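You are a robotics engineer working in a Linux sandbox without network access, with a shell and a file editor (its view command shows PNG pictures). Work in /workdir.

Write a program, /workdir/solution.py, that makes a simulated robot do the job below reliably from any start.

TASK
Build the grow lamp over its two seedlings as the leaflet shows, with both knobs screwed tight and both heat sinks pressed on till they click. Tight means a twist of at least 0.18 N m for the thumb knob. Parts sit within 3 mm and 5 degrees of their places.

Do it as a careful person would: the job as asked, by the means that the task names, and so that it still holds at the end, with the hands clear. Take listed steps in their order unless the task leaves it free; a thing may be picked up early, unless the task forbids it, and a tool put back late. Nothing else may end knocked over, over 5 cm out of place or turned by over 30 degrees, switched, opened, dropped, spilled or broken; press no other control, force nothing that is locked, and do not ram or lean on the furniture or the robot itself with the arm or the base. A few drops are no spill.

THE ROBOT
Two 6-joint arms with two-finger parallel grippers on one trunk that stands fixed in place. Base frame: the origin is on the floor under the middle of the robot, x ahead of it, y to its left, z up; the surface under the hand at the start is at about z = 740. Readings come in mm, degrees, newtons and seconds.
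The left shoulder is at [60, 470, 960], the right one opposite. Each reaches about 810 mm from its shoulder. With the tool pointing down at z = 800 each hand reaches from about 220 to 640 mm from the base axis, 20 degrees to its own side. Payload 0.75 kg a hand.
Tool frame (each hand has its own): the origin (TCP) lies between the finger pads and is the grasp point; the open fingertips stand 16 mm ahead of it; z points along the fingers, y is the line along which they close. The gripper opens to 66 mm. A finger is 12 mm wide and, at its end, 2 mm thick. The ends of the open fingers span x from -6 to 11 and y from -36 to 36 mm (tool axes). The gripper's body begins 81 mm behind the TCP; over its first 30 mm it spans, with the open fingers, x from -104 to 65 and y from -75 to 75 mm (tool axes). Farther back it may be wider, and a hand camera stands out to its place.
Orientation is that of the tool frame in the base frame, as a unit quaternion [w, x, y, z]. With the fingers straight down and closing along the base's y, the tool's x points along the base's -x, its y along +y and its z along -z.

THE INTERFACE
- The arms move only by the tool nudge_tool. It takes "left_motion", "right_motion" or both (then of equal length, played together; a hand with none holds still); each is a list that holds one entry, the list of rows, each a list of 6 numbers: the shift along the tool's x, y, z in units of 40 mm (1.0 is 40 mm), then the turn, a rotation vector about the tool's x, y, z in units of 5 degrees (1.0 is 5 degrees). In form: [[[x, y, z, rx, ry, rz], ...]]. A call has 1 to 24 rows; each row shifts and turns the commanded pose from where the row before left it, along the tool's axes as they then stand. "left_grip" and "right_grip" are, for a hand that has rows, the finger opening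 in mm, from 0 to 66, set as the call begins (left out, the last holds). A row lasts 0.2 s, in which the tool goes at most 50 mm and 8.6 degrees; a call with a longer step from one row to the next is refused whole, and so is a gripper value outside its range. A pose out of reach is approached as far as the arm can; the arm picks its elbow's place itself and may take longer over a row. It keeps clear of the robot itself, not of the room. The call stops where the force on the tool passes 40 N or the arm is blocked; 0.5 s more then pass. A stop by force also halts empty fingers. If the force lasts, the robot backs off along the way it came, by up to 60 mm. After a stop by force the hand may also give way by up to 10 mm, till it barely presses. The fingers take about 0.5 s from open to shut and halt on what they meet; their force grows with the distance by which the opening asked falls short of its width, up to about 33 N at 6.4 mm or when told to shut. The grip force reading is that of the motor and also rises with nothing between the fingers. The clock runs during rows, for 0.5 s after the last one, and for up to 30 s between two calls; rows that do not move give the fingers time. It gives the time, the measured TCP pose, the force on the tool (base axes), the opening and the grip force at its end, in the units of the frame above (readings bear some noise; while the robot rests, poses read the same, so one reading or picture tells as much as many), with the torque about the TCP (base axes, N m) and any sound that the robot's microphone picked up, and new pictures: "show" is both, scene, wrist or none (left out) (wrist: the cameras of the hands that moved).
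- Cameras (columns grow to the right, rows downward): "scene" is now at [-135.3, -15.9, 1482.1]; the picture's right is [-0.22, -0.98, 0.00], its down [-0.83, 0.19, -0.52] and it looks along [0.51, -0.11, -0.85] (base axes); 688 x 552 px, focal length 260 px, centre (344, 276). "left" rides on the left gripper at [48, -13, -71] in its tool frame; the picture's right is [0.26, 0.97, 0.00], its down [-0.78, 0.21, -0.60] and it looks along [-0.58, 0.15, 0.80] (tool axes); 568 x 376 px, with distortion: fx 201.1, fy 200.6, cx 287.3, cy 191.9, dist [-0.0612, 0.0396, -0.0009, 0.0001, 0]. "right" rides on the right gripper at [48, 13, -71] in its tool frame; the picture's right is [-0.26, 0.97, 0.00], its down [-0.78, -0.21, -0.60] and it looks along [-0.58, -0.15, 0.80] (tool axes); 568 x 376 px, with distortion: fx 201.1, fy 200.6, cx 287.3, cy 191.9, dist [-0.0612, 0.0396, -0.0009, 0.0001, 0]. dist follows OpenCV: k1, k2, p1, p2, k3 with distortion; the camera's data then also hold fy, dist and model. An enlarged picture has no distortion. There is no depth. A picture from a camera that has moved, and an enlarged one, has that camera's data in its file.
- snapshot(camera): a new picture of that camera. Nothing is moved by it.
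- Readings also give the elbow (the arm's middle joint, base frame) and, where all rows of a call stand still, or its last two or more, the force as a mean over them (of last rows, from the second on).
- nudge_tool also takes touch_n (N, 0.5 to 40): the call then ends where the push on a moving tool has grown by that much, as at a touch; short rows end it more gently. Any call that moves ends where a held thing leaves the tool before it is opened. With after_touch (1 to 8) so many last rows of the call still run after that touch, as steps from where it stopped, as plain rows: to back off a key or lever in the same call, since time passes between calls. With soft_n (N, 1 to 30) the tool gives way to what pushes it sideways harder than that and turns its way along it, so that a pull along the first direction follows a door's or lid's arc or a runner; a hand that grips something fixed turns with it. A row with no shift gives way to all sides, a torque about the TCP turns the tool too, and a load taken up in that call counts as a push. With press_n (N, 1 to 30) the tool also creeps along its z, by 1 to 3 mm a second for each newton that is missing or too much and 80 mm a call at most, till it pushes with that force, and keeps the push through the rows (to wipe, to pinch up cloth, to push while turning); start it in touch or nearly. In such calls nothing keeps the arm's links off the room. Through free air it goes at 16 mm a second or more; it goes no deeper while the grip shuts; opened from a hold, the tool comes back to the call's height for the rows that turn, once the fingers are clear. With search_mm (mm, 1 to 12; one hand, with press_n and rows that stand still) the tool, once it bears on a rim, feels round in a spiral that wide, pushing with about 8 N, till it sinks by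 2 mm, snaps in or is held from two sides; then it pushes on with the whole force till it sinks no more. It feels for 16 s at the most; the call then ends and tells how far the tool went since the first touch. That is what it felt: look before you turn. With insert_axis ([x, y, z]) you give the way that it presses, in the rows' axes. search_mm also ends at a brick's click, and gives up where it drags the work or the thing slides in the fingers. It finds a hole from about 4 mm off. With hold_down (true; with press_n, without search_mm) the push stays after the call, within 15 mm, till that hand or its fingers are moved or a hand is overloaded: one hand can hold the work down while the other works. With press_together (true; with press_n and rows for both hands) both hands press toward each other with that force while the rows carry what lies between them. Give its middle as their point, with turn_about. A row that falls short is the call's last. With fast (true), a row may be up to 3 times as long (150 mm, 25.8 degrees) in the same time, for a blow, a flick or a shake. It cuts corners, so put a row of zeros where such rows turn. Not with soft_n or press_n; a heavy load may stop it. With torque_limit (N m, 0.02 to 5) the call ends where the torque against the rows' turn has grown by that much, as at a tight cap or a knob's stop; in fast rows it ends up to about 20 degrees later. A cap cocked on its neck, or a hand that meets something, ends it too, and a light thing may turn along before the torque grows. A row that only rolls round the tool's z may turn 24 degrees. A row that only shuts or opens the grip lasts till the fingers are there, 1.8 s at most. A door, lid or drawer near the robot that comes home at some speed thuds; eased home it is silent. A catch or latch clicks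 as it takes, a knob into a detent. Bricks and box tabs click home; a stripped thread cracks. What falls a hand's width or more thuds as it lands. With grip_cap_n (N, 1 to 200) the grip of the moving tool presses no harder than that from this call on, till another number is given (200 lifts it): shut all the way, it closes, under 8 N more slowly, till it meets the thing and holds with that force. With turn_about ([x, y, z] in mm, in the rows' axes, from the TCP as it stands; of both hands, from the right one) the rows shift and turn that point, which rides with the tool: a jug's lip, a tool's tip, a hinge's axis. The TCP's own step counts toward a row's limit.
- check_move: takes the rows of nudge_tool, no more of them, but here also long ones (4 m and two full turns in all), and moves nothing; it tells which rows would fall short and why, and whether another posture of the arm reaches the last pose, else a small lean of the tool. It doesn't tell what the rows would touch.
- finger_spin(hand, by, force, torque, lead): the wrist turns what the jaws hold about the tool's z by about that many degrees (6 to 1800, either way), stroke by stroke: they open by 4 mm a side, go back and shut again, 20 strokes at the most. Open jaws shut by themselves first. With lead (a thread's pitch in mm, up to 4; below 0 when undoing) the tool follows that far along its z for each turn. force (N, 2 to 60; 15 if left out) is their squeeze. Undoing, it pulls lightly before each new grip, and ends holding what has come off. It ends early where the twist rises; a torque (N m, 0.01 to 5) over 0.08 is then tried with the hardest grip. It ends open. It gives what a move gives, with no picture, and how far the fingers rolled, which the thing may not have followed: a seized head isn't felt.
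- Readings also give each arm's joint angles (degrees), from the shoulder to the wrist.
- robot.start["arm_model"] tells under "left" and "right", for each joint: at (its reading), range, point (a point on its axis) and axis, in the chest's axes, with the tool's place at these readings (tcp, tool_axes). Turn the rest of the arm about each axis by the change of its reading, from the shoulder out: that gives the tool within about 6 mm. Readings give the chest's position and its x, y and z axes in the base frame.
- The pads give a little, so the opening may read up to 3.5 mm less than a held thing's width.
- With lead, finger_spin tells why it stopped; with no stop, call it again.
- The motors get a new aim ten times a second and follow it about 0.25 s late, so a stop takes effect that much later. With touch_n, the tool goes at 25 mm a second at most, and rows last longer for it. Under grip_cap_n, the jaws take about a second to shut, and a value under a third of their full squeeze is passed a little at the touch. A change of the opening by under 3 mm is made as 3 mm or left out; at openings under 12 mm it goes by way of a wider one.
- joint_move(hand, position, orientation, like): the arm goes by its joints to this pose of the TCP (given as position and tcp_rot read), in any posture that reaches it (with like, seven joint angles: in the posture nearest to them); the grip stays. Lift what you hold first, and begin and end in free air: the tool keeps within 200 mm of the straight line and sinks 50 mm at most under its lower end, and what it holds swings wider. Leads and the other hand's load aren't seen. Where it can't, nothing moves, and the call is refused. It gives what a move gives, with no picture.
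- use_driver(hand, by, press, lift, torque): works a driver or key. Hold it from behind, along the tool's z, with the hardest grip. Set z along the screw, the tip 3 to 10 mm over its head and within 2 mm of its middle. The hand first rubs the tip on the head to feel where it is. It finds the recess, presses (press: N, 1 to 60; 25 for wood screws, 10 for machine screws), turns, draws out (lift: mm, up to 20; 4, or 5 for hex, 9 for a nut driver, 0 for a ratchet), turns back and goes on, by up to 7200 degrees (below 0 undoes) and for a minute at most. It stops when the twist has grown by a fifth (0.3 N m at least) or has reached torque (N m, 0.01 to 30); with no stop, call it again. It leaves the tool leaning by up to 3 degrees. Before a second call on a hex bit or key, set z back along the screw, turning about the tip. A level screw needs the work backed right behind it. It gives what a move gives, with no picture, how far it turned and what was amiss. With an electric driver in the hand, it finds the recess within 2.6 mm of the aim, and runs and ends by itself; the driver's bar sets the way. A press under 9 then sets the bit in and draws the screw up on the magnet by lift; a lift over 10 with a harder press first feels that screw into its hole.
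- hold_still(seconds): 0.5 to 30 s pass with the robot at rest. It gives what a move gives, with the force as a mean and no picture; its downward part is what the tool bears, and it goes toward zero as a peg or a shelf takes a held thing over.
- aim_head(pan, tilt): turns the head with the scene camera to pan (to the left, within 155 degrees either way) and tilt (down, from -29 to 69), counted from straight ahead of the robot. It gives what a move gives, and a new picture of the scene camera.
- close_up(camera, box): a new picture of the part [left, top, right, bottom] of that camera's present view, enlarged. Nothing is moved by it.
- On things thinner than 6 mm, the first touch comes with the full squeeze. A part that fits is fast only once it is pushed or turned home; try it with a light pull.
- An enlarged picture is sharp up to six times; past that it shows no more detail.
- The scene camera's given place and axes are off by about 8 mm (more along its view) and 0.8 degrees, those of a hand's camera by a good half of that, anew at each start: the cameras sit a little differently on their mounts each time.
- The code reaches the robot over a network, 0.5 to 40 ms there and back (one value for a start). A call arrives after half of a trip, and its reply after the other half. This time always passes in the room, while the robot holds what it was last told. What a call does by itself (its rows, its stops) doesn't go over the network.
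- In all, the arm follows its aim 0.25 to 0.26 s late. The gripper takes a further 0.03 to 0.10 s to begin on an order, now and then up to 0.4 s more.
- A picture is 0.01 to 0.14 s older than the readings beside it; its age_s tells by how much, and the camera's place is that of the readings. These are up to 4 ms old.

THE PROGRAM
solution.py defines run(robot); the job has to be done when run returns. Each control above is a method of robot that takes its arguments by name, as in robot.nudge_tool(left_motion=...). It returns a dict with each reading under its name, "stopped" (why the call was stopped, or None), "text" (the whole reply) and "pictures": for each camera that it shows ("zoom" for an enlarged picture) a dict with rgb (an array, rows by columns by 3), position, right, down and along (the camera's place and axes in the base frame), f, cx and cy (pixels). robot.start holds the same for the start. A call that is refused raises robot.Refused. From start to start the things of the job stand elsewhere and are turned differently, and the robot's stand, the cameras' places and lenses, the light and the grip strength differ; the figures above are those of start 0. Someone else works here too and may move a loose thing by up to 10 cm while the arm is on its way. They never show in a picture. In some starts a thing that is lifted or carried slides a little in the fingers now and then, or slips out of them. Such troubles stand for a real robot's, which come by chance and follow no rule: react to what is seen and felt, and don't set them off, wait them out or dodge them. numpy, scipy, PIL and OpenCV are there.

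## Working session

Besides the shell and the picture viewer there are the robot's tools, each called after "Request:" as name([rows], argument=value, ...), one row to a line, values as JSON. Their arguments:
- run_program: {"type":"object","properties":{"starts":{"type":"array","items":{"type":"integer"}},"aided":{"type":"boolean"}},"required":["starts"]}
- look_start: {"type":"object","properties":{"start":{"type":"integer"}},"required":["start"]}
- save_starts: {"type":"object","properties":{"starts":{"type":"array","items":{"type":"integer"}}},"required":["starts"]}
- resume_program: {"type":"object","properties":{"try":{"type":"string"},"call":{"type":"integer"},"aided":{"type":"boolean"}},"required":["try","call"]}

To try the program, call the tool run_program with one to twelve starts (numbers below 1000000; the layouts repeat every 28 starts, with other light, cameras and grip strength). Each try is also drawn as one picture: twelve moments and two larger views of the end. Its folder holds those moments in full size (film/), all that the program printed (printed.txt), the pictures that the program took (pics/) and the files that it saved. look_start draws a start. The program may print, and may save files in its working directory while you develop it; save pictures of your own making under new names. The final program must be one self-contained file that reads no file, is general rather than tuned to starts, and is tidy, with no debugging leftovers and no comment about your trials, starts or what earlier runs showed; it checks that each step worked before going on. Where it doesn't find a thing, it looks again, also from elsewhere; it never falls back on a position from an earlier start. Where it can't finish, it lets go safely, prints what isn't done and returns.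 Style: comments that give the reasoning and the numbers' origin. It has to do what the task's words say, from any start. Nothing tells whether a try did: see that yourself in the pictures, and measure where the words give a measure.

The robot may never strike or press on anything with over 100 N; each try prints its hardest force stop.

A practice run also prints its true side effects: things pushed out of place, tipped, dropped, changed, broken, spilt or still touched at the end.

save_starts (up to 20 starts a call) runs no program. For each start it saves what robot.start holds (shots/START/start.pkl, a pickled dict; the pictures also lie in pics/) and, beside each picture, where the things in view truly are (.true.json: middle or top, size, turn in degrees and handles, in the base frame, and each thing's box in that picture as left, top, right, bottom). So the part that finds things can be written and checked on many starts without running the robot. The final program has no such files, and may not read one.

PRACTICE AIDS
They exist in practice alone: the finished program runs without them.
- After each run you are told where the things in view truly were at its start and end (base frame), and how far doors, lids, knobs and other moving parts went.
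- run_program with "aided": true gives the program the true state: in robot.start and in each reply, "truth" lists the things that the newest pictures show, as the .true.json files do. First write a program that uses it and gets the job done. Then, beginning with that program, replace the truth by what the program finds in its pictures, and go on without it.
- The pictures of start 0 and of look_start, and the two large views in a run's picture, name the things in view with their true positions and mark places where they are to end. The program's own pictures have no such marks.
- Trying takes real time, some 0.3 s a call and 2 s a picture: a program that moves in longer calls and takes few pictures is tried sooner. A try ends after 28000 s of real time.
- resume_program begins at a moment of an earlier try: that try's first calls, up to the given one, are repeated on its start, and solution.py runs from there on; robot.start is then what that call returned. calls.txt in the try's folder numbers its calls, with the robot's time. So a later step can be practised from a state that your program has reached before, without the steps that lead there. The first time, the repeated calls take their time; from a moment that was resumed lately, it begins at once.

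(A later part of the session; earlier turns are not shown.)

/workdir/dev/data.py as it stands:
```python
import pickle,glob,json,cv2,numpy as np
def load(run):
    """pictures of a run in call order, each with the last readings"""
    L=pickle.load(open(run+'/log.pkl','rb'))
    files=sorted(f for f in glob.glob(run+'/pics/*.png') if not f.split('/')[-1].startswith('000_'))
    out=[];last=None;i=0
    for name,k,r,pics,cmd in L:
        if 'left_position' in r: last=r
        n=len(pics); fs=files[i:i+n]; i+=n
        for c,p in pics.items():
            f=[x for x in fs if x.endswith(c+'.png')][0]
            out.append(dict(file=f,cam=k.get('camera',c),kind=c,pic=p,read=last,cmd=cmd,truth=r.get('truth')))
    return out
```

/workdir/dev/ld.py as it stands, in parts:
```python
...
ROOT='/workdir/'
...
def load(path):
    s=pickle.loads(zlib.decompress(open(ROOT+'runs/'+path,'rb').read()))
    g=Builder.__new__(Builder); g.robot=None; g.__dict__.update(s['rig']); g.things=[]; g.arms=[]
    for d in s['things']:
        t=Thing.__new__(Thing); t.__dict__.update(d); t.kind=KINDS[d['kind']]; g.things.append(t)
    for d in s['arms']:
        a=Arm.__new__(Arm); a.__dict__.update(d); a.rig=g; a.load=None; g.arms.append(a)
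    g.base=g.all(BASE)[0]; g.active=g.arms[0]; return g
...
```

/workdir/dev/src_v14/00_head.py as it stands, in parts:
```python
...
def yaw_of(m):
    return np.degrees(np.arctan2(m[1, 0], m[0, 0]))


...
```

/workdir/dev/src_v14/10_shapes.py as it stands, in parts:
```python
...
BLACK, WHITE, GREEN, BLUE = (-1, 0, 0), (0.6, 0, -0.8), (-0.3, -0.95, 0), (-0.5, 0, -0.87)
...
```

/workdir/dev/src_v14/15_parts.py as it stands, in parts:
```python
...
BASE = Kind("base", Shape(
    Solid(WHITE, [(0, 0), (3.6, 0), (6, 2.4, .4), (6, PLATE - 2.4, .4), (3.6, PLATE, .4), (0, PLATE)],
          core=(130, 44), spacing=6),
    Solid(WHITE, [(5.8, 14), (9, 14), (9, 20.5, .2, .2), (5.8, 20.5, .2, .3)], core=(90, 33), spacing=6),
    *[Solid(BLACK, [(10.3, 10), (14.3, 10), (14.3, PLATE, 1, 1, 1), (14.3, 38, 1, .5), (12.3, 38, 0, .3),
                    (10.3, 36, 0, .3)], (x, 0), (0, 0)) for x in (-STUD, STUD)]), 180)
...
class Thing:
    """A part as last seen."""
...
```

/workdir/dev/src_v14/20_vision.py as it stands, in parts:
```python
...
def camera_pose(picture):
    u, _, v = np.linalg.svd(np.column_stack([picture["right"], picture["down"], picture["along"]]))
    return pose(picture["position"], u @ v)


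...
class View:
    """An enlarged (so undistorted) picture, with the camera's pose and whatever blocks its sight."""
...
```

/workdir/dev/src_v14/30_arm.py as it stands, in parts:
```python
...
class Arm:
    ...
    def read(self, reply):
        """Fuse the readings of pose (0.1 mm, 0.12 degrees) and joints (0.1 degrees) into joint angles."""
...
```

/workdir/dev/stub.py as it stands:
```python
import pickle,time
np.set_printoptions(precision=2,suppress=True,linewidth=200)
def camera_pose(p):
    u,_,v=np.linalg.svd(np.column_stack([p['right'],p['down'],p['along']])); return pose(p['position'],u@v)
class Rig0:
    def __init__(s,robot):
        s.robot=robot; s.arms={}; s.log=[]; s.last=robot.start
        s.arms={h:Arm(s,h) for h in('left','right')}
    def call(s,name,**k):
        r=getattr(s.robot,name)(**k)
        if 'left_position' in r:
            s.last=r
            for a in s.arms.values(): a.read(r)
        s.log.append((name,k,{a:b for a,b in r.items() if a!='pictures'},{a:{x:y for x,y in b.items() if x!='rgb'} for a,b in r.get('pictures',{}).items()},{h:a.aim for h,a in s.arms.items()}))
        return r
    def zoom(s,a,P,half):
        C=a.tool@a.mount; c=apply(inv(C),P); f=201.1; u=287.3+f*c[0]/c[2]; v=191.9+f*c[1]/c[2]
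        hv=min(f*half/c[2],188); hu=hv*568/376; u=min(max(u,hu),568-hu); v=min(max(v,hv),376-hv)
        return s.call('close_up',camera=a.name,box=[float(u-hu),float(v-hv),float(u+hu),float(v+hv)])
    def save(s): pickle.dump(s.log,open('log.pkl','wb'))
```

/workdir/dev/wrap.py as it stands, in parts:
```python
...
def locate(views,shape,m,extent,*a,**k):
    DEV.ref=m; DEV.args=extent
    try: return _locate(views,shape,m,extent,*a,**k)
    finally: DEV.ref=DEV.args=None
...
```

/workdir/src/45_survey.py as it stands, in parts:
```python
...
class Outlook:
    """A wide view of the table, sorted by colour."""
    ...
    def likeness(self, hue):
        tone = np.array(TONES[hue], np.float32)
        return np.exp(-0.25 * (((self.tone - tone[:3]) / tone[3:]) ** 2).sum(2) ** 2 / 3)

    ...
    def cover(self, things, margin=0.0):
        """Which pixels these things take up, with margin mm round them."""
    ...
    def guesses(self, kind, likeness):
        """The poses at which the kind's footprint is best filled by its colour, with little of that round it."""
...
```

Request:
run_program(starts=[100,107,110])

```text
start 100: the program ran to its end; ended at 1521 s after 1230 calls; force stops 0; side effects: none; picture: runs/047_start100/film.png
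truly, at the start (base frame, mm): lamp base middle [434.0, 55.0, 759.0], turned -88.0 degrees; pot saucer middle [307.0, 78.0, 757.0], turned -84.0 degrees; lamp bar middle [562.0, 79.0, 747.0], turned -89.0 degrees; square post middle [569.0, 264.0, 832.0], turned -80.0 degrees; seedling pot middle [321.0, 331.0, 780.0], turned 137.0 degrees; lamp shade middle [590.0, -289.0, 762.0], turned 139.0 degrees; light module middle [493.0, 298.0, 749.0], turned -63.0 degrees; square post middle [634.0, 276.0, 832.0], turned -80.0 degrees; seedling pot middle [408.0, 258.0, 780.0], turned -172.0 degrees; lamp shade middle [408.0, -144.0, 762.0], turned 21.0 degrees; light module middle [293.0, -161.0, 749.0], turned -61.0 degrees; thumb knob middle [566.0, -149.0, 753.0], turned 100.0 degrees; heat sink middle [445.0, -230.0, 755.0], turned 165.0 degrees; thumb knob middle [353.0, -241.0, 753.0], turned -43.0 degrees; heat sink middle [338.0, -68.0, 755.0], turned 89.0 degrees; post holder middle [601.0, 270.0, 754.0], turned -80.0 degrees
truly, at the end (base frame, mm): lamp base middle [434.0, 57.0, 759.0], turned -87.0 degrees; pot saucer middle [434.0, 57.0, 771.0], turned -87.0 degrees; lamp bar middle [458.0, 55.0, 901.0], turned -98.0 degrees; square post middle [474.0, 173.0, 836.0], turned -95.0 degrees; seedling pot middle [432.0, 109.0, 798.0], turned 125.0 degrees; lamp shade middle [590.0, -289.0, 762.0], turned 139.0 degrees; light module middle [287.0, 120.0, 749.0], turned -49.0 degrees; square post middle [441.0, -61.0, 836.0], turned -178.0 degrees; seedling pot middle [437.0, 4.0, 798.0], turned 159.0 degrees; lamp shade middle [285.0, -3.0, 762.0], turned 36.0 degrees; light module middle [293.0, -161.0, 749.0], turned -61.0 degrees; thumb knob middle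 [566.0, -149.0, 753.0], turned 100.0 degrees; heat sink middle [445.0, -230.0, 755.0], turned 165.0 degrees; thumb knob middle [285.0, 178.0, 753.0], turned 7.0 degrees; heat sink middle [305.0, -84.0, 755.0], turned 151.0 degrees; float ring middle [315.0, -455.0, 747.0], turned 90.0 degrees
truly, parts that move: brown carton right bottom flap turns from 90 (shut) to 0 (open) degrees: -0 at the start, -0 to -0 on the way, -0 at the end
Mishap: forced loss of the saucer
Mishap: forced loss of the pot
Mishap: forced loss of the post
Mishap: forced loss of the bar
Mishap: forced loss of the knob
Mishap: the place for the knob is not seen
Mishap: the knob does not go in
Mishap: the place for the knob is not seen
doubts [] fitted 7
FAILED Trouble('the place for the knob is not seen')

start 107: the program ran to its end; ended at 2235 s after 1472 calls; force stops 0; side effects: none; picture: runs/047_start107/film.png
truly, at the start (base frame, mm): lamp base middle [445.0, 41.0, 759.0], turned -84.0 degrees; pot saucer middle [325.0, 60.0, 757.0], turned -90.0 degrees; lamp bar middle [603.0, 47.0, 747.0], turned -91.0 degrees; square post middle [548.0, 263.0, 832.0], turned -61.0 degrees; seedling pot middle [347.0, 312.0, 780.0], turned -143.0 degrees; lamp shade middle [530.0, -159.0, 762.0], turned 116.0 degrees; light module middle [338.0, 240.0, 749.0], turned 36.0 degrees; square post middle [605.0, 295.0, 832.0], turned -61.0 degrees; seedling pot middle [459.0, 343.0, 780.0], turned -21.0 degrees; lamp shade middle [626.0, -251.0, 762.0], turned -14.0 degrees; light module middle [257.0, -34.0, 749.0], turned 74.0 degrees; thumb knob middle [501.0, -234.0, 753.0], turned -90.0 degrees; heat sink middle [299.0, -101.0, 755.0], turned 125.0 degrees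; thumb knob middle [419.0, -140.0, 753.0], turned -97.0 degrees; heat sink middle [391.0, -228.0, 755.0], turned -21.0 degrees; filter cartridge middle [325.0, -352.0, 756.0], turned 90.0 degrees
truly, at the end (base frame, mm): lamp base middle [443.0, 51.0, 759.0], turned -85.0 degrees; pot saucer middle [443.0, 50.0, 771.0], turned -85.0 degrees; lamp bar middle [465.0, 46.0, 912.0], turned -93.0 degrees; square post middle [452.0, 171.0, 858.0], turned 5.0 degrees; seedling pot middle [439.0, 102.0, 798.0], turned 110.0 degrees; lamp shade middle [301.0, 24.0, 762.0], turned 141.0 degrees; light module middle [338.0, 240.0, 749.0], turned 36.0 degrees; square post middle [456.0, -69.0, 836.0], turned -85.0 degrees; seedling pot middle [435.0, -25.0, 795.0], turned -63.0 degrees; lamp shade middle [626.0, -251.0, 762.0], turned -14.0 degrees; light module middle [257.0, -34.0, 749.0], turned 74.0 degrees; thumb knob middle [501.0, -234.0, 753.0], turned -90.0 degrees; heat sink middle [299.0, -101.0, 755.0], turned 125.0 degrees; thumb knob middle [278.0, 283.0, 753.0], turned -34.0 degrees; heat sink middle [391.0, -228.0, 755.0], turned -21.0 degrees; float ring middle [315.0, -455.0, 747.0], turned 90.0 degrees
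truly, parts that move: brown carton right bottom flap turns from 90 (shut) to 0 (open) degrees: -0 at the start, -0 to -0 on the way, -0 at the end
Mishap: forced loss of the saucer
Mishap: forced loss of the pot
Mishap: the pot slipped out of the fingers
Mishap: the pot slipped out of the fingers
Mishap: the pot slipped out of the fingers
Mishap: the pot slipped out of the fingers
Mishap: forced loss of the post
Mishap: the left hand would have to go beyond its reach
Mishap: forced loss of the bar
Mishap: forced loss of the knob
Mishap: the place for the knob is not seen
Mishap: the place for the knob is not seen
Mishap: the place for the knob is not seen
doubts [] fitted 7
FAILED Trouble('the knob does not go in')

start 110: the program ran to its end; ended at 14 s after 23 calls; force stops 0; side effects: none; picture: runs/047_start110/film.png
truly, at the start (base frame, mm): lamp base middle [435.0, 108.0, 759.0], turned -87.0 degrees; pot saucer middle [313.0, 110.0, 757.0], turned -91.0 degrees; lamp bar middle [541.0, 76.0, 747.0], turned -89.0 degrees; square post middle [521.0, 310.0, 832.0], turned -69.0 degrees; seedling pot middle [318.0, 379.0, 780.0], turned -116.0 degrees; lamp shade middle [403.0, -79.0, 762.0], turned 6.0 degrees; light module middle [267.0, 255.0, 749.0], turned 145.0 degrees; square post middle [583.0, 334.0, 832.0], turned -69.0 degrees; seedling pot middle [434.0, 340.0, 780.0], turned 122.0 degrees; lamp shade middle [284.0, -150.0, 762.0], turned 13.0 degrees; light module middle [414.0, -243.0, 749.0], turned -121.0 degrees; thumb knob middle [631.0, -134.0, 753.0], turned 66.0 degrees; heat sink middle [532.0, -133.0, 755.0], turned 128.0 degrees; thumb knob middle [441.0, -192.0, 753.0], turned 173.0 degrees; heat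 sink middle [328.0, -41.0, 755.0], turned 175.0 degrees; post holder middle [552.0, 322.0, 754.0], turned -69.0 degrees
truly, at the end (base frame, mm): lamp base middle [435.0, 108.0, 759.0], turned -87.0 degrees; pot saucer middle [313.0, 110.0, 757.0], turned -91.0 degrees; lamp bar middle [541.0, 76.0, 747.0], turned -89.0 degrees; square post middle [521.0, 310.0, 832.0], turned -69.0 degrees; seedling pot middle [318.0, 379.0, 780.0], turned -116.0 degrees; lamp shade middle [403.0, -79.0, 762.0], turned 6.0 degrees; light module middle [267.0, 255.0, 749.0], turned 145.0 degrees; square post middle [583.0, 334.0, 832.0], turned -69.0 degrees; seedling pot middle [434.0, 340.0, 780.0], turned 122.0 degrees; lamp shade middle [284.0, -150.0, 762.0], turned 13.0 degrees; light module middle [414.0, -243.0, 749.0], turned -121.0 degrees; thumb knob middle [631.0, -134.0, 753.0], turned 66.0 degrees; heat sink middle [532.0, -133.0, 755.0], turned 128.0 degrees; thumb knob middle [441.0, -192.0, 753.0], turned 173.0 degrees; heat sink middle [328.0, -41.0, 755.0], turned 175.0 degrees; float ring middle [315.0, -405.0, 747.0], turned 90.0 degrees
FAILED Trouble('the base is not seen')
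```

```bash
cd /workdir; for s in 100; do echo == $s; awk '/LOST pot/{p=1} p' runs/047_start$s/out.txt | grep -v "stock#.*gone () new ()" | grep -v "fit#" | cut -c1-170 | head -100; done
```

```text
== 100
 148   234   LOST pot
 148   234   recover
 150   238     survey [446.12 110.48 865.11]
 158   243   plan pot[444 110 758] place[446 111 758] -> (0.12,L,(225,0,0),place[446 111 758],(225,0,0))
 158   243   pick L pot[444 110 758] (225,0,0)
 165   257   put L place[446 111 758] (225,0,0)
 176   268     tap L place[446 112 758] [444.3 111.2 806.8] -> -1.84
 176   268   let_go L pot
 180   273   sits L pot[446 112 757] place[446 112 758] -> True
 180   273     miss [ 0.7  0.3 -1.2] tilt 0.4 yaw 0.5 true None
 180   273 CHECKPOINT 2 call 180
 180   273 mount pot place[450   8 758]
 180   273   plan pot[420 259 740] place[450   8 758] -> (1.66,L,(330,10,0),place[450   8 758],(210,10,0))
 180   273   pick L pot[420 259 740] (330,10,0)
 187   284   put L place[450   8 758] (210,10,0)
 202   304     tap L place[449   7 761] [446.7   8.2 810.4] -> -4.05
 202   304   let_go L pot
 206   309   sits L pot[450   6 757] place[449   7 761] -> True
 206   309     miss [-1.1 -1.3 -3.7] tilt 0.5 yaw -0.2 true None
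 206   309 CHECKPOINT 3 call 206
 206   309 open_up
 206   309   set_aside light module[508 301 740]
 206   309     pick L light module[508 301 740] (285,0,0)
 213   325     put L spot[300 120 740] (300,0,0)
 220   334     let_go L light module
 224   338     sits L light module[300 121 740] spot[300 120 740] -> True
 224   338       miss [0.1 1.  0.4] tilt 0.6 yaw -0.5 true None
 224   338 -> False
 224   338 open_up
 224   338   set_aside shade[ 422 -141  740]
 224   338     pick R shade[ 422 -141  740] (45,0,0)
 232   359     put R spot[300   0 740] (60,0,0)
 239   367     let_go R shade
 243   371     sits R shade[299   0 739] spot[300   0 740] -> True
 243   371       miss [-1.4  0.1 -0.9] tilt 0.3 yaw 0.5 true None
 243   371 -> False
 243   371 open_up
 243   371   set_aside heat sink[351 -65 740]
 243   371     pick R heat sink[351 -65 740] (270,5,0)
 252   389     put R spot[320 -80 740] (270,5,0)
 259   398     let_go R heat sink
 263   402     sits R heat sink[319 -81 739] spot[320 -80 740] -> True
 263   402       miss [ 0.8  1.1 -1.1] tilt 0.2 yaw 0.4 true None
 263   402 -> False
 263   402 open_up
 263   402 mount post place[443 177 754]
 263   402   plan post[649 279 750] place[443 177 754] -> (7.09,L,(180,30,0),place[443 177 754],(180,30,0))
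 263   402   plan post[583 268 750] place[443 177 754] -> (0.70,L,(270,0,0),place[443 177 754],(270,0,0))
 263   402   pick L post[583 268 750] (270,0,0)
 274   426   put L place[443 177 754] (270,0,0)
 285   440     tap L place[442 177 754] [442.2 176.1 876.2] -> 24.51
 294   449     tap L place[442 177 754] [441.2 176.9 876.5] -> 0.29
 294   449   let_go L post
 297   454   LOST post
 297   454   recover
 300   458     survey [440.32 173.06 949.02]
 308   463   plan post[442 176 754] place[442 177 754] -> (0.77,L,(270,0,0),place[442 177 754],(270,0,0))
 308   463   pick L post[442 176 754] (270,0,0)
 315   477   put L place[442 177 754] (270,0,0)
 331   496     tap L place[441 177 755] [441.9 176.  873.6] -> 0.01
 331   496   let_go L post
 335   500   sits L post[441 177 755] place[441 177 755] -> True
 335   500     miss [-0.6  0.1  0.6] tilt 0.3 yaw -0.0 true None
 335   500 CHECKPOINT 4 call 335
 335   500 mount post place[451 -59 756]
 335   500   plan post[649 279 750] place[451 -59 756] -> (5.90,L,(270,30,0),place[451 -59 756],(180,30,0))
 335   500   pick L post[649 279 750] (270,30,0)
 342   511   put L place[451 -59 756] (180,30,0)
 355   531     tap L place[453 -59 755] [450.7 -50.8 881.7] -> 15.93
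 367   544     tap L place[453 -59 755] [450.7 -53.2 879.7] -> -1.60
 367   544   let_go L post
 371   548   sits L post[454 -58 757] place[453 -59 755] -> True
 371   548     miss [ 1.  -0.4  1.2] tilt 0.1 yaw 1.7 true None
 371   548 CHECKPOINT 5 call 371
 371   548 mount bar place[447  60 896]
 371   548   plan bar[573  86 740] place[447  60 896] -> (9.14,L,(180,25,0),place[447  60 896],(180,25,0))
 371   548   pick L bar[573  86 740] (180,25,0)
 382   565   put L place[447  60 896] (180,25,0)
 401   590     tap L place[447  60 896] [446.   64.4 913.2] -> 22.61
 414   604     tap L place[447  60 896] [445.1  66.7 913.4] -> 22.74
 423   615     tap L place[447  60 896] [445.9  66.2 913.3] -> 22.31
 431   624     tap L place[447  60 896] [446.8  68.9 913.2] -> 24.78
 440   635     tap L place[447  60 896] [444.   67.3 915.7] -> 22.29
 449   645     tap L place[447  60 896] [447.7  66.6 915.7] -> 22.28
 471   675     tap L place[448  60 895] [446.5  67.8 919.2] -> 23.14
 485   689     tap L place[448  60 895] [447.4  68.3 919.2] -> -0.49
 485   689   let_go L bar
 488   693   LOST bar
 488   693   recover
 490   696     survey [449.91  66.46 943.4 ]
 498   701   plan bar[445  59 895] place[448  60 895] -> (1.35,L,(180,0,0),place[448  60 895],(180,0,0))
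 498   701   pick L bar[445  59 895] (180,0,0)
 506   716   put L place[448  60 895] (180,0,0)
 519   735     tap L place[448  59 894] [446.3  61.3 911.1] -> 29.56
 527   744     tap L place[448  59 894] [445.7  62.  916.4] -> 24.26
 540   758     tap L place[448  59 894] [446.6  60.2 916.4] -> 1.59
 540   758   let_go L bar
 544   761   sits L bar[448  59 895] place[448  59 894] -> True
 544   761     miss [-0.6 -0.2  0.5] tilt 0.8 yaw -0.1 true None
 544   761 CHECKPOINT 6 call 544
```

```bash
cd /workdir; for s in 107; do echo == $s; awk '/LOST pot/{p=1} p' runs/047_start$s/out.txt | grep -v "stock#.*gone () new ()" | grep -v "fit#" | cut -c1-170 | head -130; done
```

```text
== 107
 179   294   LOST pot
 179   294   recover
 181   298     survey [441.35  89.16 864.91]
 189   303   plan pot[442  87 757] place[441  88 757] -> (0.12,L,(225,0,0),place[441  88 757],(225,0,0))
 189   303   pick L pot[442  87 757] (225,0,0)
 200   324     !! nudge_tool stopped in row 5 (left hand): the held thing left the tool; the commanded pose is now the measured one []
 200   324     TROUBLE the pot slipped out of the fingers
 200   324   recover
 203   328     survey [443.31  90.12 838.06]
 211   333       stock#7 gone () new (pot/81[430  87 768]) missing ()
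 211   333   plan_righting pot/81[430  87 768] -> (15.85,R,(180,35,0),pot,[23.6  0.  21.8],spot[ 300 -200  740])
 211   333   pick R pot/81[430  87 768] (180,35,0)
 214   366     forget pot/81[430  87 768]
 214   366     survey [430.1   87.33 767.52]
 222   374       stock#8 gone () new (pot/81[430  88 767]) missing ()
 222   374   -> False
 222   374   plan_righting pot/81[430  88 767] -> (15.97,R,(180,35,0),pot,[23.6  0.  21.8],spot[ 300 -200  740])
 222   374   pick R pot/81[430  88 767] (180,35,0)
 225   404     forget pot/81[430  88 767]
 225   404     survey [429.68  87.57 767.06]
 265   638   -> False
 265   638   plan pot[458 341 740] place[441  88 757] -> (0.22,L,(0,0,0),place[441  88 757],(225,0,0))
 265   638   pick L pot[458 341 740] (0,0,0)
 274   655   put L place[441  88 757] (225,0,0)
 290   674       TROUBLE the pot slipped out of the fingers
 290   674   recover
 293   678     survey [437.14  96.79 799.42]
 301   684       stock#20 gone () new (pot/81[520 160 740]) missing ()
 301   684   plan_righting pot/81[520 160 740] -> (5.44,L,(180,0,0),pot/81,[0. 0. 0.],spot[300 300 740])
 301   684   pick L pot/81[520 160 740] (180,0,0)
 313   712     !! nudge_tool stopped in row 5 (left hand): the held thing left the tool; the commanded pose is now the measured one []
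 313   712     TROUBLE the pot slipped out of the fingers
 313   712   recover
 315   716     survey [536.28 173.16 809.58]
 324   723       stock#21 gone () new (pot/81[518 179 740]) missing ()
 324   723   plan_righting pot/81[518 179 740] -> (inf)
 324   723   plan pot[439  89 757] place[440  90 757] -> (0.12,L,(225,0,0),place[440  90 757],(225,0,0))
 324   723   pick L pot[439  89 757] (225,0,0)
 332   749   put L place[440  90 757] (225,0,0)
 341   759     tap L place[441  89 757] [441.2  90.3 804.7] -> 5.09
 350   769     tap L place[441  89 757] [440.5  91.  804.7] -> -1.22
 350   769   let_go L pot
 354   773   sits L pot[441  90 757] place[441  89 757] -> True
 354   773     miss [ 0.4 -0.4 -0.1] tilt 0.2 yaw 0.5 true None
 354   773 CHECKPOINT 2 call 354
 354   773 mount pot place[452 -14 757]
 354   773   plan_righting pot/81[518 179 740] -> (inf)
 354   773   make_room (pot/81[518 179 740])
 354   773     set_aside post[552 261 750] [[ 504.1   210.94  763.95]
 [ 502.1   213.18  763.95]
 [ 514.53  220.29  763.95]
 ...
 [ 331.51  330.33 1054.49]
 [ 331.51  348.33 1054.49]
 [ 331.51  366.33 1054.49]]
 354   773       pick L post[552 261 750] (180,0,0)
 361   789       put L spot[280 100 740] (270,0,0)
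 368   799       let_go L post
 372   804       sits L post[281 100 741] spot[280 100 740] -> True
 372   804         miss [ 0.4 -0.5  1.3] tilt 0.2 yaw 0.1 true None
 372   804   plan_righting pot/81[518 179 740] -> (4.13,L,(0,5,0),pot/81,[0. 0. 0.],spot[300 320 740])
 372   804   pick L pot/81[518 179 740] (0,5,0)
 374   811     forget pot/81[518 179 740]
 374   811     survey [517.81 178.89 739.62]
 382   817       stock#22 gone () new (pot/81[517 179 740]) missing ()
 382   817   -> False
 382   817   plan_righting pot/81[517 179 740] -> (4.99,L,(180,0,0),pot/81,[0. 0. 0.],spot[300 320 740])
 382   817   pick L pot/81[517 179 740] (180,0,0)
 392   846   put L spot[300 320 740] (-179.90,nan,0)
 399   858   let_go L pot/81
 402   862   plan_righting pot/81[302 318 740] -> (16.10,L,(0,-45,0),pot,[23.6  0.  21.8],spot[ 360 -140  740])
 402   862   pick L pot/81[302 318 740] (0,-45,0)
 411   880   put L spot[ 360 -140  740] (-0.22,nan,0)
 412   883     !! nudge_tool stopped in row 6 (left hand): the held thing left the tool; the commanded pose is now the measured one []
 412   883     TROUBLE the pot slipped out of the fingers
 412   883   recover
 414   886     survey [321.73 309.26 924.15]
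 422   890       stock#23 gone () new (pot/81[326 372 740]) missing ()
 422   890   plan_righting pot/81[326 372 740] -> (10.32,L,(0,15,0),pot/81,[0. 0. 0.],spot[420 240 740])
 422   890   pick L pot/81[326 372 740] (0,15,0)
 424   906     forget pot/81[326 372 740]
 424   906     survey [326.32 371.51 740.44]
 432   911       stock#24 gone () new (pot/81[327 372 740]) missing ()
 432   911   -> False
 432   911   plan_righting pot/81[327 372 740] -> (10.35,L,(0,15,0),pot/81,[0. 0. 0.],spot[420 240 740])
 432   911   pick L pot/81[327 372 740] (0,15,0)
 439   936   put L spot[420 240 740] (0.19,nan,0)
 446   947   let_go L pot/81
 449   951   plan_righting pot/81[421 239 740] -> (16.25,L,(180,35,0),pot,[23.6  0.  21.8],spot[280 260 740])
 449   951   pick L pot/81[421 239 740] (180,35,0)
 459   972   put L spot[280 260 740] (179.27,nan,0)
 468   985   let_go L pot
 471   989   plan pot[280 257 740] place[452 -14 757] -> (3.34,L,(180,10,0),place[452 -14 757],(210,10,0))
 471   989   pick L pot[280 257 740] (180,10,0)
 478  1001   put L place[452 -14 757] (210,10,0)
 491  1018     tap L place[452 -14 757] [451.4 -11.5 806. ] -> -0.82
 491  1018   let_go L pot
 495  1022   sits L pot[452 -15 757] place[452 -14 757] -> True
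 495  1022     miss [-0.7 -0.2 -0.3] tilt 0.1 yaw -0.1 true None
 495  1022 CHECKPOINT 3 call 495
 495  1022 open_up
 495  1022   set_aside knob[ 420 -149  740]
 495  1022     pick R knob[ 420 -149  740] (30,0,0)
 506  1050     put R spot[ 340 -180  740] (45,0,0)
 513  1058     let_go R knob
 517  1061     sits R knob[ 340 -181  740] spot[ 340 -180  740] -> True
 517  1061       miss [-0.2 -0.8  0.3] tilt 0.5 yaw 15.1 true None
 517  1061 -> False
 517  1061 open_up
 517  1061 mount post place[433 154 755]
 517  1061   plan post[611 294 750] place[433 154 755] -> (1.61,L,(180,5,0),place[433 154 755],(180,5,0))
 517  1061   plan post[281 100 741] place[433 154 755] -> (0.46,L,(180,0,0),place[433 154 755],(270,0,0))
 517  1061   pick L post[281 100 741] (180,0,0)
 527  1084   put L place[433 154 755] (270,0,0)
 543  1105     tap L place[433 154 755] [433.2 155.7 877.7] -> -0.17
 543  1105   let_go L post
 546  1109   LOST post
 546  1109   recover
 550  1114     survey [436.71 152.65 949.91]
 558  1119   plan post[435 155 755] place[433 154 755] -> (0.78,L,(270,0,0),place[433 154 755],(270,0,0))
 558  1119   pick L post[435 155 755] (270,0,0)
 566  1135   put L place[433 154 755] (270,0,0)
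 582  1154     tap L place[433 155 755] [433.4 155.9 876.2] -> -0.51
 582  1154   let_go L post
 586  1158   sits L post[433 154 756] place[433 155 755] -> True
 586  1158     miss [-0.5 -0.1  0.7] tilt 0.3 yaw -0.4 true None
 586  1158 CHECKPOINT 4 call 586
 586  1158 mount post place[459 -80 755]
 586  1158   plan post[611 294 750] place[459 -80 755] -> (8.38,L,(180,40,0),place[459 -80 755],(180,40,0))
 586  1158   pick L post[611 294 750] (180,40,0)
```

```bash
cd /workdir; for s in 100 107; do echo == $s; awk '/LOST knob/{p=1} p' runs/047_start$s/out.txt | grep -v "stock#.*gone () new ()" | cut -c1-170 | head -34; done;  awk '/LOST post/{p=1} p' runs/047_start107/out.txt | grep -B6 -A6 "beyond" | grep -v "fit#" | cut -c1-170
```

```text
== 100
 595   843 LOST knob
 595   843 recover
 599   849   survey [442.24 177.35 969.92]
 607   853 plan knob[442 176 915] place[442 177 908] -> (0.10,L,(225,0,0),place[442 177 908],(225,0,0))
 607   853 pick L knob[442 176 915] (225,0,0)
 609   859   fit#157 knob 0.87 [442.27 177.13 915.49] yaw 77.7 tilt 0.4 d [  0.8  -0.4   0.4   0.4  -0.1 -15. ]
 614   866 put L place[442 177 908] (225,0,0)
 616   868   fit#158 knob 0.84 [460.2  166.05 939.98] yaw 79.1 tilt 3.7 d [-1.  -1.4  0.   0.5 -3.6  1.1]
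 617   868   fit#159 post 0.17 [443.32 180.81 754.17] yaw 92.7 tilt 0.2 d [ 3.5 -2.4  0.   0.  -0.  -0. ]
 618   868   fit#160 post 0.23 [431.48 187.6  754.1 ] yaw 92.2 tilt 0.2 d [10.8  9.1 -0.  -0.   0.  -0.4]
 621   871   fit#161 knob 0.82 [496.3  204.83 935.34] yaw 79.3 tilt 4.0 d [-0.   0.  -0.   0.3  0.   0.1]
 622   871   fit#162 post 0.34 [443.61 173.84 754.19] yaw 92.7 tilt 0.3 d [-3.5 -2.6  0.   0.1 -0.  -0. ]
 623   871   fit#163 post 0.44 [444.86 184.11 753.9 ] yaw 91.2 tilt 0.1 d [ 6.8 -3.7 -0.2 -0.1  0.  -1.5]
 626   875   fit#164 knob 0.70 [429.53 128.78 938.44] yaw 79.4 tilt 3.7 d [ 0.  -0.   0.   0.2 -0.1  0.1]
 626   875   fit#165 knob 0.70 [429.56 128.76 938.38] yaw 79.3 tilt 3.7 d [-0.  -0.   5.   0.1 -0.1  0. ]
 626   875   fit#166 knob 0.68 [429.5  128.8  938.49] yaw 79.5 tilt 3.7 d [ 0.1  0.  -4.9  0.1 -0.1  0.2]
 627   875   fit#167 post 0.31 [440.67 175.78 754.07] yaw 92.7 tilt 0.2 d [-1.4  0.4 -0.1  0.  -0.   0. ]
 628   875   fit#168 post 0.31 [440.59 175.78 754.15] yaw 90.7 tilt 0.2 d [-1.5  0.5  0.   0.  -0.  -2. ]
 628   875   TROUBLE the place for the knob is not seen
 628   875 recover
 630   879   put L spot[300 180 740] (300,0,0)
 632   886     fit#169 knob 0.84 [301.52 182.63 761.32] yaw 61.5 tilt 0.3 d [-0.  -0.  -0.  -0.   0.1 -0. ]
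 637   891   let_go L knob
 641   894   fit#170 knob 0.86 [299.89 181.58 740.43] yaw 61.2 tilt 0.4 d [ 0.   1.  -0.   0.7  0.3  0.1]
 641   894   survey [429.51 126.91 966.01]
 649   899 plan knob[ 581 -146  740] place[442 177 908] -> (8.99,R,(60,10,0),spot[280  60 740],(90,10,0))
 649   899 plan knob[300 182 740] place[442 177 908] -> (0.14,L,(240,0,0),place[442 177 908],(225,0,0))
 649   899 pick L knob[300 182 740] (240,0,0)
 651   907   fit#171 knob 0.89 [299.94 181.76 740.4 ] yaw 61.1 tilt 0.4 d [ 0.2  0.  -0.   0.1 -0.  -0.1]
 659   918 put L place[442 177 908] (225,0,0)
 661   922   fit#172 knob 0.84 [476.2  178.17 938.41] yaw 78.0 tilt 0.3 d [-1.5 -1.3  0.1  0.   0.   0.2]
 662   922   fit#173 post 0.16 [441.5  174.62 754.12] yaw 92.7 tilt 0.2 d [-2.6 -0.3 -0.  -0.  -0.  -0. ]
 663   922   fit#174 post 0.37 [440.37 165.55 754.16] yaw 96.3 tilt 0.2 d [-11.6   1.2   0.    0.    0.    3.6]
 665   924   fit#175 knob 0.83 [444.54 142.19 936.84] yaw 78.2 tilt 0.1 d [ 0. -0.  0.  0.  0. -0.]
== 107
 923  1614 LOST knob
 923  1614 recover
 927  1619   survey [434.03 152.07 973.58]
 935  1624 plan knob[433 155 918] place[433 154 911] -> (0.09,L,(225,0,0),place[433 154 911],(225,0,0))
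 935  1624 pick L knob[433 155 918] (225,0,0)
 937  1630   fit#478 knob 0.89 [432.74 154.32 915.87] yaw 81.8 tilt 0.3 d [ -0.4   0.7  -1.7   0.2  -0.2 -14.6]
 942  1638 put L place[433 154 911] (225,0,0)
 944  1640   fit#479 knob 0.83 [467.2  157.14 937.74] yaw 82.3 tilt 0.3 d [ 0.5  1.1 -0.   0.3  0.1  0.4]
 945  1640   fit#480 post 0.25 [431.71 158.95 756.45] yaw 96.4 tilt 0.2 d [ 4.2  0.4 -0.2 -0.  -0.  -0. ]
 946  1640   fit#481 post 0.40 [429.33 164.01 756.94] yaw 96.1 tilt 0.1 d [ 9.7  2.2  0.3  0.   0.  -0.3]
 949  1643   fit#482 knob 0.86 [421.97 141.53 940.52] yaw 83.3 tilt 2.7 d [ 0.1 -0.   0.  -0.3  2.4  0.1]
 950  1643   fit#483 post 0.17 [437.9  155.46 756.8 ] yaw 96.4 tilt 0.2 d [ 0.1 -5.4  0.2  0.  -0.   0. ]
 951  1643   fit#484 post 0.31 [434.94 156.19 756.62] yaw 94.9 tilt 0.2 d [ 1.2 -2.5  0.   0.   0.  -1.5]
 953  1646   fit#485 knob 0.86 [442.66 203.87 957.14] yaw 82.6 tilt 1.3 d [ 0.1  0.  -0.1 -0.3 -4.7  0.5]
 954  1646   fit#486 post 0.03 [432.31 153.8  756.66] yaw 96.4 tilt 0.2 d [-0.9  0.3  0.   0.   0.   0. ]
 955  1646   fit#487 post 0.19 [433.35 167.98 756.66] yaw 97.0 tilt 0.2 d [12.9 -2.1  0.  -0.  -0.1  0.6]
 955  1646   TROUBLE the place for the knob is not seen
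 955  1646 recover
 957  1650   put L spot[280 220 740] (315,0,0)
 959  1656     fit#488 knob 0.88 [279.28 217.45 761.61] yaw 76.3 tilt 0.3 d [-0.  -0.  -0.  -0.1 -0.1  0.2]
 964  1662   let_go L knob
 968  1665   fit#489 knob 0.91 [283.06 219.31 740.46] yaw 76.9 tilt 0.2 d [ 0.5 -0.8  0.1  0.5 -0.5  0.1]
 968  1665   survey [442.73 204.46 984.09]
 976  1670 plan knob[ 502 -245  740] place[433 154 911] -> (9.70,R,(300,10,0),spot[280 100 740],(90,10,0))
 976  1670 plan knob[283 219 740] place[433 154 911] -> (0.09,L,(240,0,0),place[433 154 911],(225,0,0))
 976  1670 pick L knob[283 219 740] (240,0,0)
 978  1678   fit#490 knob 0.91 [283.29 219.35 740.19] yaw 76.9 tilt 0.2 d [ 0.1 -0.2 -0.3 -0.  -0.  -0. ]
 985  1688 put L place[433 154 911] (225,0,0)
 987  1692   fit#491 knob 0.83 [466.44 157.76 940.27] yaw 81.3 tilt 0.3 d [0.6 1.1 0.3 0.1 0.  0.1]
 988  1692   fit#492 post 0.23 [435.74 159.37 756.62] yaw 96.4 tilt 0.2 d [ 4.3 -3.7  0.   0.   0.   0. ]
 989  1692   fit#493 post 0.33 [425.28 165.43 756.53] yaw 96.9 tilt 0.2 d [11.4  5.9 -0.1  0.   0.   0.4]
 991  1695   fit#494 knob 0.77 [417.77 135.69 939.33] yaw 82.2 tilt 0.2 d [ 0.   0.   0.   0.  -0.   0.2]
 991  1695   fit#495 knob 0.76 [417.8  135.67 939.3 ] yaw 82.1 tilt 0.2 d [-0.  -0.   5.   0.1 -0.   0.1]
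 991  1695   fit#496 knob 0.78 [417.71 135.7  939.39] yaw 82.1 tilt 0.3 d [ 0.1  0.  -4.9  0.1 -0.1  0.1]
 724  1337     tap L place[452 -73 755] [453.  -64.7 875.3] -> 21.83
 731  1345     tap L place[452 -73 755] [450.1 -64.4 874.5] -> 21.50
 737  1352     tap L place[452 -73 755] [452.9 -65.4 874.3] -> 22.05
 739  1353       TROUBLE the left hand would have to go beyond its reach
 739  1353   recover
 741  1357     put L spot[ 280 -180  740] (270,40,0)
 748  1369     let_go L post
 752  1373     survey [455.9  -66.58 906.54]
```

```bash
cd /workdir; cat dev/ld.py dev/base.py | head -60; ls runs/047_start110/pics | head -50; cat runs/047_start110/calls.txt | cut -c1-150
```

```text
import sys,pickle,glob,zlib,json,time
ROOT='/workdir/'
exec(''.join(open(f).read() for f in sorted(glob.glob(ROOT+'src/*.py'))))
np.set_printoptions(precision=1,suppress=True,linewidth=200)
KINDS={k.name:k for k in (BASE,SAUCER,BAR,POST,POT,SHADE,MODULE,KNOB,SINK,HOLDER)}
KINDS.update({'%s/%d'%(k.name,round(tilt_of(f.shape.frame))):f for k in list(KINDS.values()) for f in k.falls})
def load(path):
    s=pickle.loads(zlib.decompress(open(ROOT+'runs/'+path,'rb').read()))
    g=Builder.__new__(Builder); g.robot=None; g.__dict__.update(s['rig']); g.things=[]; g.arms=[]
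    for d in s['things']:
        t=Thing.__new__(Thing); t.__dict__.update(d); t.kind=KINDS[d['kind']]; g.things.append(t)
    for d in s['arms']:
        a=Arm.__new__(Arm); a.__dict__.update(d); a.rig=g; a.load=None; g.arms.append(a)
    g.base=g.all(BASE)[0]; g.active=g.arms[0]; return g
def mapimg(g,name='a',pts=None):
    t=g.ground().tops; im=np.dstack([g.clutter-TABLE,t-TABLE,60*g.table]).clip(0,255).astype(np.uint8)*1
    im=cv2.convertScaleAbs(im,alpha=1.6)
    if pts is not None: im[tuple(cells_of(pts).T)]=(0,255,255)
    cv2.imwrite(ROOT+'pics/%s.png'%name,cv2.resize(im[::-1,::-1][40:,80:-80],None,fx=2,fy=2,interpolation=cv2.INTER_NEAREST))
def outlook(path):
    d=pickle.load(open(ROOT+'runs/'+path,'rb'))
    v=View(dict(rgb=cv2.imdecode(d['rgb'],1),f=d['f'],cx=d['middle'][0]+.5,cy=d['middle'][1]+.5),d['camera']); v.blocked=cv2.imdecode(d['blocked'],0)
    return Outlook(v,()),[Thing(KINDS[k],m) for k,m,*_ in d['things']]
NAMES={'lamp base':BASE,'pot saucer':SAUCER,'lamp bar':BAR,'square post':POST,'seedling pot':POT,'lamp shade':SHADE,'light module':MODULE,'thumb knob':KNOB,'heat sink':SINK,'post holder':HOLDER}
def truth(n):
    T=json.load(open(ROOT+'shots/%d/pics/000_scene.true.json'%(n%28)))['things']
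    T=[Thing(NAMES[t['name']],upright((*t['centre'][:2],t['foot_top_z'][0]),t['yaw'])) for t in T if t['name'] in NAMES]
    P=[t for t in T if t.kind is POST]
    if len(P)==2 and not any(t.kind is HOLDER for t in T):
        d=P[1].at-P[0].at; T.append(Thing(HOLDER,upright((*(P[0].at+d/2)[:2],TABLE),np.degrees(np.arctan2(d[1],d[0]))-90)))
    return T
def view_of(path):
    d=pickle.load(open(ROOT+'runs/'+path,'rb'))
    v=View(dict(rgb=cv2.imdecode(d['rgb'],1),f=d['f'],cx=d['middle'][0]+.5,cy=d['middle'][1]+.5),d['camera']); v.blocked=cv2.imdecode(d['blocked'],0); return v
def head_views():
    """start number -> a function giving the raw head view"""
    r={}
    for f in sorted(glob.glob(ROOT+'runs/02[0-5]_start*/stock_1.pkl')+glob.glob(ROOT+'runs/019_start*/stock_1.pkl')): r[int(f.split('start')[1].split('/')[0])]=lambda f=f:view_of(f[len(ROOT)+5:])
    for f in sorted(glob.glob(ROOT+'runs/*_start*/first.pkl')): r[int(f.split('start')[1].split('/')[0])]=lambda f=f:view_of(f[len(ROOT)+5:])
    def old(f):
        pics=pickle.load(open(f,'rb'))['pics']
        for p in pics: p['rgb']=cv2.imdecode(p['rgb'],1)
        F=1100.; pics=[p for p in pics if p['f']>600 and norm(np.array(p['position'])-pics[0]['position'])<1]
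        low=np.min([-F/p['f']*np.array([p['cx'],p['cy']]) for p in pics],0); high=np.max([F/p['f']*(np.array(p['rgb'].shape[1::-1])-[p['cx'],p['cy']]) for p in pics],0)
        rgb=np.zeros((*np.ceil(high-low).astype(int)[::-1],3),np.uint8)
        for p in pics:
            k=F/p['f']; o=-low-.5-k*(np.array([p['cx'],p['cy']])-.5)
            cv2.warpAffine(p['rgb'],np.array([[k,0,o[0]],[0,k,o[1]]]),rgb.shape[1::-1],rgb,borderMode=cv2.BORDER_TRANSPARENT)
        return View(dict(pics[0],rgb=rgb,f=F,cx=-low[0],cy=-low[1]),camera_pose(pics[0]))
    for f in sorted(glob.glob(ROOT+'runs/018_start*/survey.pkl')): r[int(f.split('start')[1].split('/')[0])]=lambda f=f:old(f)
    return r
def bare_rig():
    g=Builder.__new__(Builder); g.arms=[]; g.things=[]; return g
import sys,pickle,glob,json,os
ROOT='/workdir/'
def src(*names):
    return ''.join(open(f).read() for n in names for f in sorted(glob.glob(ROOT+'src/%s*.py'%n)))
exec(src('00','10','20','30')); exec(open(ROOT+'dev/stub.py').read())
import data
from scipy.spatial import cKDTree
000_left.json
000_left.png
000_right.json
000_right.png
000_scene.json
000_scene.png
004_scene.json
004_scene.png
005_zoom.json
005_zoom.png
006_zoom.json
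006_zoom.png
007_zoom.json
007_zoom.png
008_zoom.json
008_zoom.png
009_zoom.json
009_zoom.png
010_zoom.json
010_zoom.png
011_scene.json
011_scene.png
012_zoom.json
012_zoom.png
013_zoom.json
013_zoom.png
014_zoom.json
014_zoom.png
015_zoom.json
015_zoom.png
016_zoom.json
016_zoom.png
017_zoom.json
017_zoom.png
018_scene.json
018_scene.png
019_zoom.json
019_zoom.png
020_zoom.json
020_zoom.png
021_zoom.json
021_zoom.png
022_zoom.json
022_zoom.png
023_zoom.json
023_zoom.png
024_zoom.json
024_zoom.png
1 4.0 s nudge_tool
2 6.8 s nudge_tool
3 7.8 s aim_head
4 7.9 s close_up
5 7.9 s close_up
6 7.9 s close_up
7 8.0 s close_up
8 8.0 s close_up
9 8.1 s close_up
10 11.1 s aim_head
11 11.2 s close_up
12 11.2 s close_up
13 11.2 s close_up
14 11.3 s close_up
15 11.3 s close_up
16 11.3 s close_up
17 14.0 s aim_head
18 14.0 s close_up
19 14.1 s close_up
20 14.1 s close_up
21 14.1 s close_up
22 14.2 s close_up
23 14.2 s close_up
```

```bash
cd /workdir; cat > dev/t7.py <<'EOF'
exec(open('/workdir/dev/ld.py').read())
def whole(run,first):
    tiles=[]
    for i in range(first,first+6):
        p=json.load(open(ROOT+'runs/%s/pics/%03d_zoom.json'%(run,i))); p['rgb']=cv2.imread(ROOT+'runs/%s/pics/%03d_zoom.png'%(run,i))[...,::-1]; tiles.append(p)
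    w=dict(tiles[0],rgb=np.vstack([np.hstack([t['rgb'] for t in tiles[k:k+3]]) for k in (0,3)])); return View(w,camera_pose(w))
def why(v):
    o=Outlook(v,()); lk=o.likeness(WHITE)
    for m in o.guesses(BASE,lk):
        f,share,_=locate([v],BASE.shape,m,(15.7,15.7,0,0,0,10),(35,35,30,.1,.1,5))
        inside=o.cover([Thing(BASE,f)]); print('  guess',m[:2,3],round(yaw_of(m)),'->',f[:3,3],round(yaw_of(f)),'share %.2f fill %.2f'%(share,lk[inside].sum()/(inside.sum()+20)),'tone',np.median(o.tone[inside],axis=0).round(2).tolist())
    return o
if __name__=='__main__':
    for run,first in (('047_start110',5),('047_start110',12),('046_start110',5),('046_start110',12),('046_start110',19)):
        print(run,first)
        try: v=whole(run,first); o=why(v)
        except Exception as e: print(e)
    v=whole('047_start110',5); o=Outlook(v,())
    cv2.imwrite(ROOT+'pics/a.png',cv2.resize(np.vstack([v.rgb[...,::-1],np.dstack([255*o.likeness(WHITE)]*3).astype(np.uint8)]),None,fx=.55,fy=.55,interpolation=cv2.INTER_AREA))
EOF
export OMP_NUM_THREADS=1; python3 dev/t7.py
```

```text
047_start110 5
  guess [412.5  92.5] 90 -> [418.7  94.4 732.3] 93 share 0.45 fill 0.68 tone [0.20000000298023224, -0.07000000029802322, 0.10000000149011612]
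  guess [832.5 690. ] 20 -> [845.2 704.7 739.4] 14 share 0.20 fill 0.77 tone [0.3700000047683716, -0.05000000074505806, 0.09000000357627869]
  guess [882.5 795. ] 80 -> [896.3 810.1 739.1] 84 share 0.17 fill 0.87 tone [0.36000001430511475, -0.05000000074505806, 0.09000000357627869]
  guess [727.5 640. ] 30 -> [727.5 635.3 751.9] 23 share 0.21 fill 0.73 tone [0.3499999940395355, -0.05000000074505806, 0.07999999821186066]
  guess [ 732.5 -557.5] 170 -> [ 734.8 -572.8  737.7] 169 share 0.21 fill 0.85 tone [0.25, -0.07000000029802322, 0.11999999731779099]
  guess [ 462.5 -550. ] 70 -> [ 454.  -564.7  738.9] 80 share 0.21 fill 0.60 tone [0.07999999821186066, -0.07999999821186066, 0.11999999731779099]
047_start110 12
  guess [412.5  90. ] 90 -> [423.3  93.7 729. ] 93 share 0.49 fill 0.70 tone [0.20999999344348907, -0.07000000029802322, 0.10999999940395355]
  guess [832.5 687.5] 20 -> [845.1 703.4 739.7] 13 share 0.21 fill 0.79 tone [0.33000001311302185, -0.05000000074505806, 0.09000000357627869]
  guess [885.  797.5] 80 -> [871.6 817.7 739.8] 88 share 0.26 fill 0.75 tone [0.3199999928474426, -0.05999999865889549, 0.10000000149011612]
  guess [725.  637.5] 30 -> [722.1 635.5 740.7] 23 share 0.17 fill 0.69 tone [0.30000001192092896, -0.05000000074505806, 0.09000000357627869]
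  guess [ 665. -545.] 90 -> [ 665.6 -529.2  741.2] 90 share 0.19 fill 0.81 tone [0.23000000417232513, -0.07000000029802322, 0.11999999731779099]
  guess [ 740. -335.] 0 -> [ 732.4 -332.8  734.4] 9 share 0.27 fill 0.56 tone [0.07000000029802322, -0.07000000029802322, 0.10999999940395355]
046_start110 5
  guess [412.5  92.5] 90 -> [418.6  88.7 732.9] 93 share 0.50 fill 0.68 tone [0.20000000298023224, -0.07000000029802322, 0.10000000149011612]
  guess [832.5 690. ] 20 -> [845.5 705.1 739.2] 14 share 0.20 fill 0.77 tone [0.3799999952316284, -0.05000000074505806, 0.09000000357627869]
  guess [882.5 795. ] 80 -> [897.7 794.9 738.1] 82 share 0.19 fill 0.85 tone [0.3799999952316284, -0.05999999865889549, 0.09000000357627869]
  guess [725. 640.] 30 -> [736.  641.9 742.9] 23 share 0.18 fill 0.72 tone [0.3700000047683716, -0.05000000074505806, 0.07999999821186066]
  guess [ 732.5 -557.5] 170 -> [ 737.9 -546.8  744.1] 165 share 0.19 fill 0.83 tone [0.25, -0.07000000029802322, 0.11999999731779099]
  guess [ 462.5 -550. ] 70 -> [ 467.1 -552.8  740.4] 75 share 0.17 fill 0.57 tone [0.05999999865889549, -0.07999999821186066, 0.11999999731779099]
046_start110 12
  guess [412.5  90. ] 90 -> [421.2  88.5 731.9] 93 share 0.60 fill 0.69 tone [0.20999999344348907, -0.07000000029802322, 0.10000000149011612]
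  guess [832.5 687.5] 20 -> [846.1 703.3 739.1] 14 share 0.21 fill 0.79 tone [0.33000001311302185, -0.05999999865889549, 0.09000000357627869]
  guess [885. 795.] 80 -> [882.4 821.6 732. ] 88 share 0.23 fill 0.77 tone [0.3199999928474426, -0.05999999865889549, 0.09000000357627869]
  guess [725.  637.5] 30 -> [719.6 633.5 743.5] 23 share 0.17 fill 0.69 tone [0.30000001192092896, -0.05000000074505806, 0.07999999821186066]
  guess [ 665. -545.] 90 -> [ 666.9 -530.1  739.9] 90 share 0.19 fill 0.81 tone [0.23000000417232513, -0.07000000029802322, 0.11999999731779099]
  guess [ 740. -335.] 0 -> [ 725.8 -317.1  751.9] 2 share 0.21 fill 0.53 tone [0.019999999552965164, -0.05999999865889549, 0.10000000149011612]
046_start110 19
[Errno 2] No such file or directory: '/workdir/runs/046_start110/pics/019_zoom.json'
```

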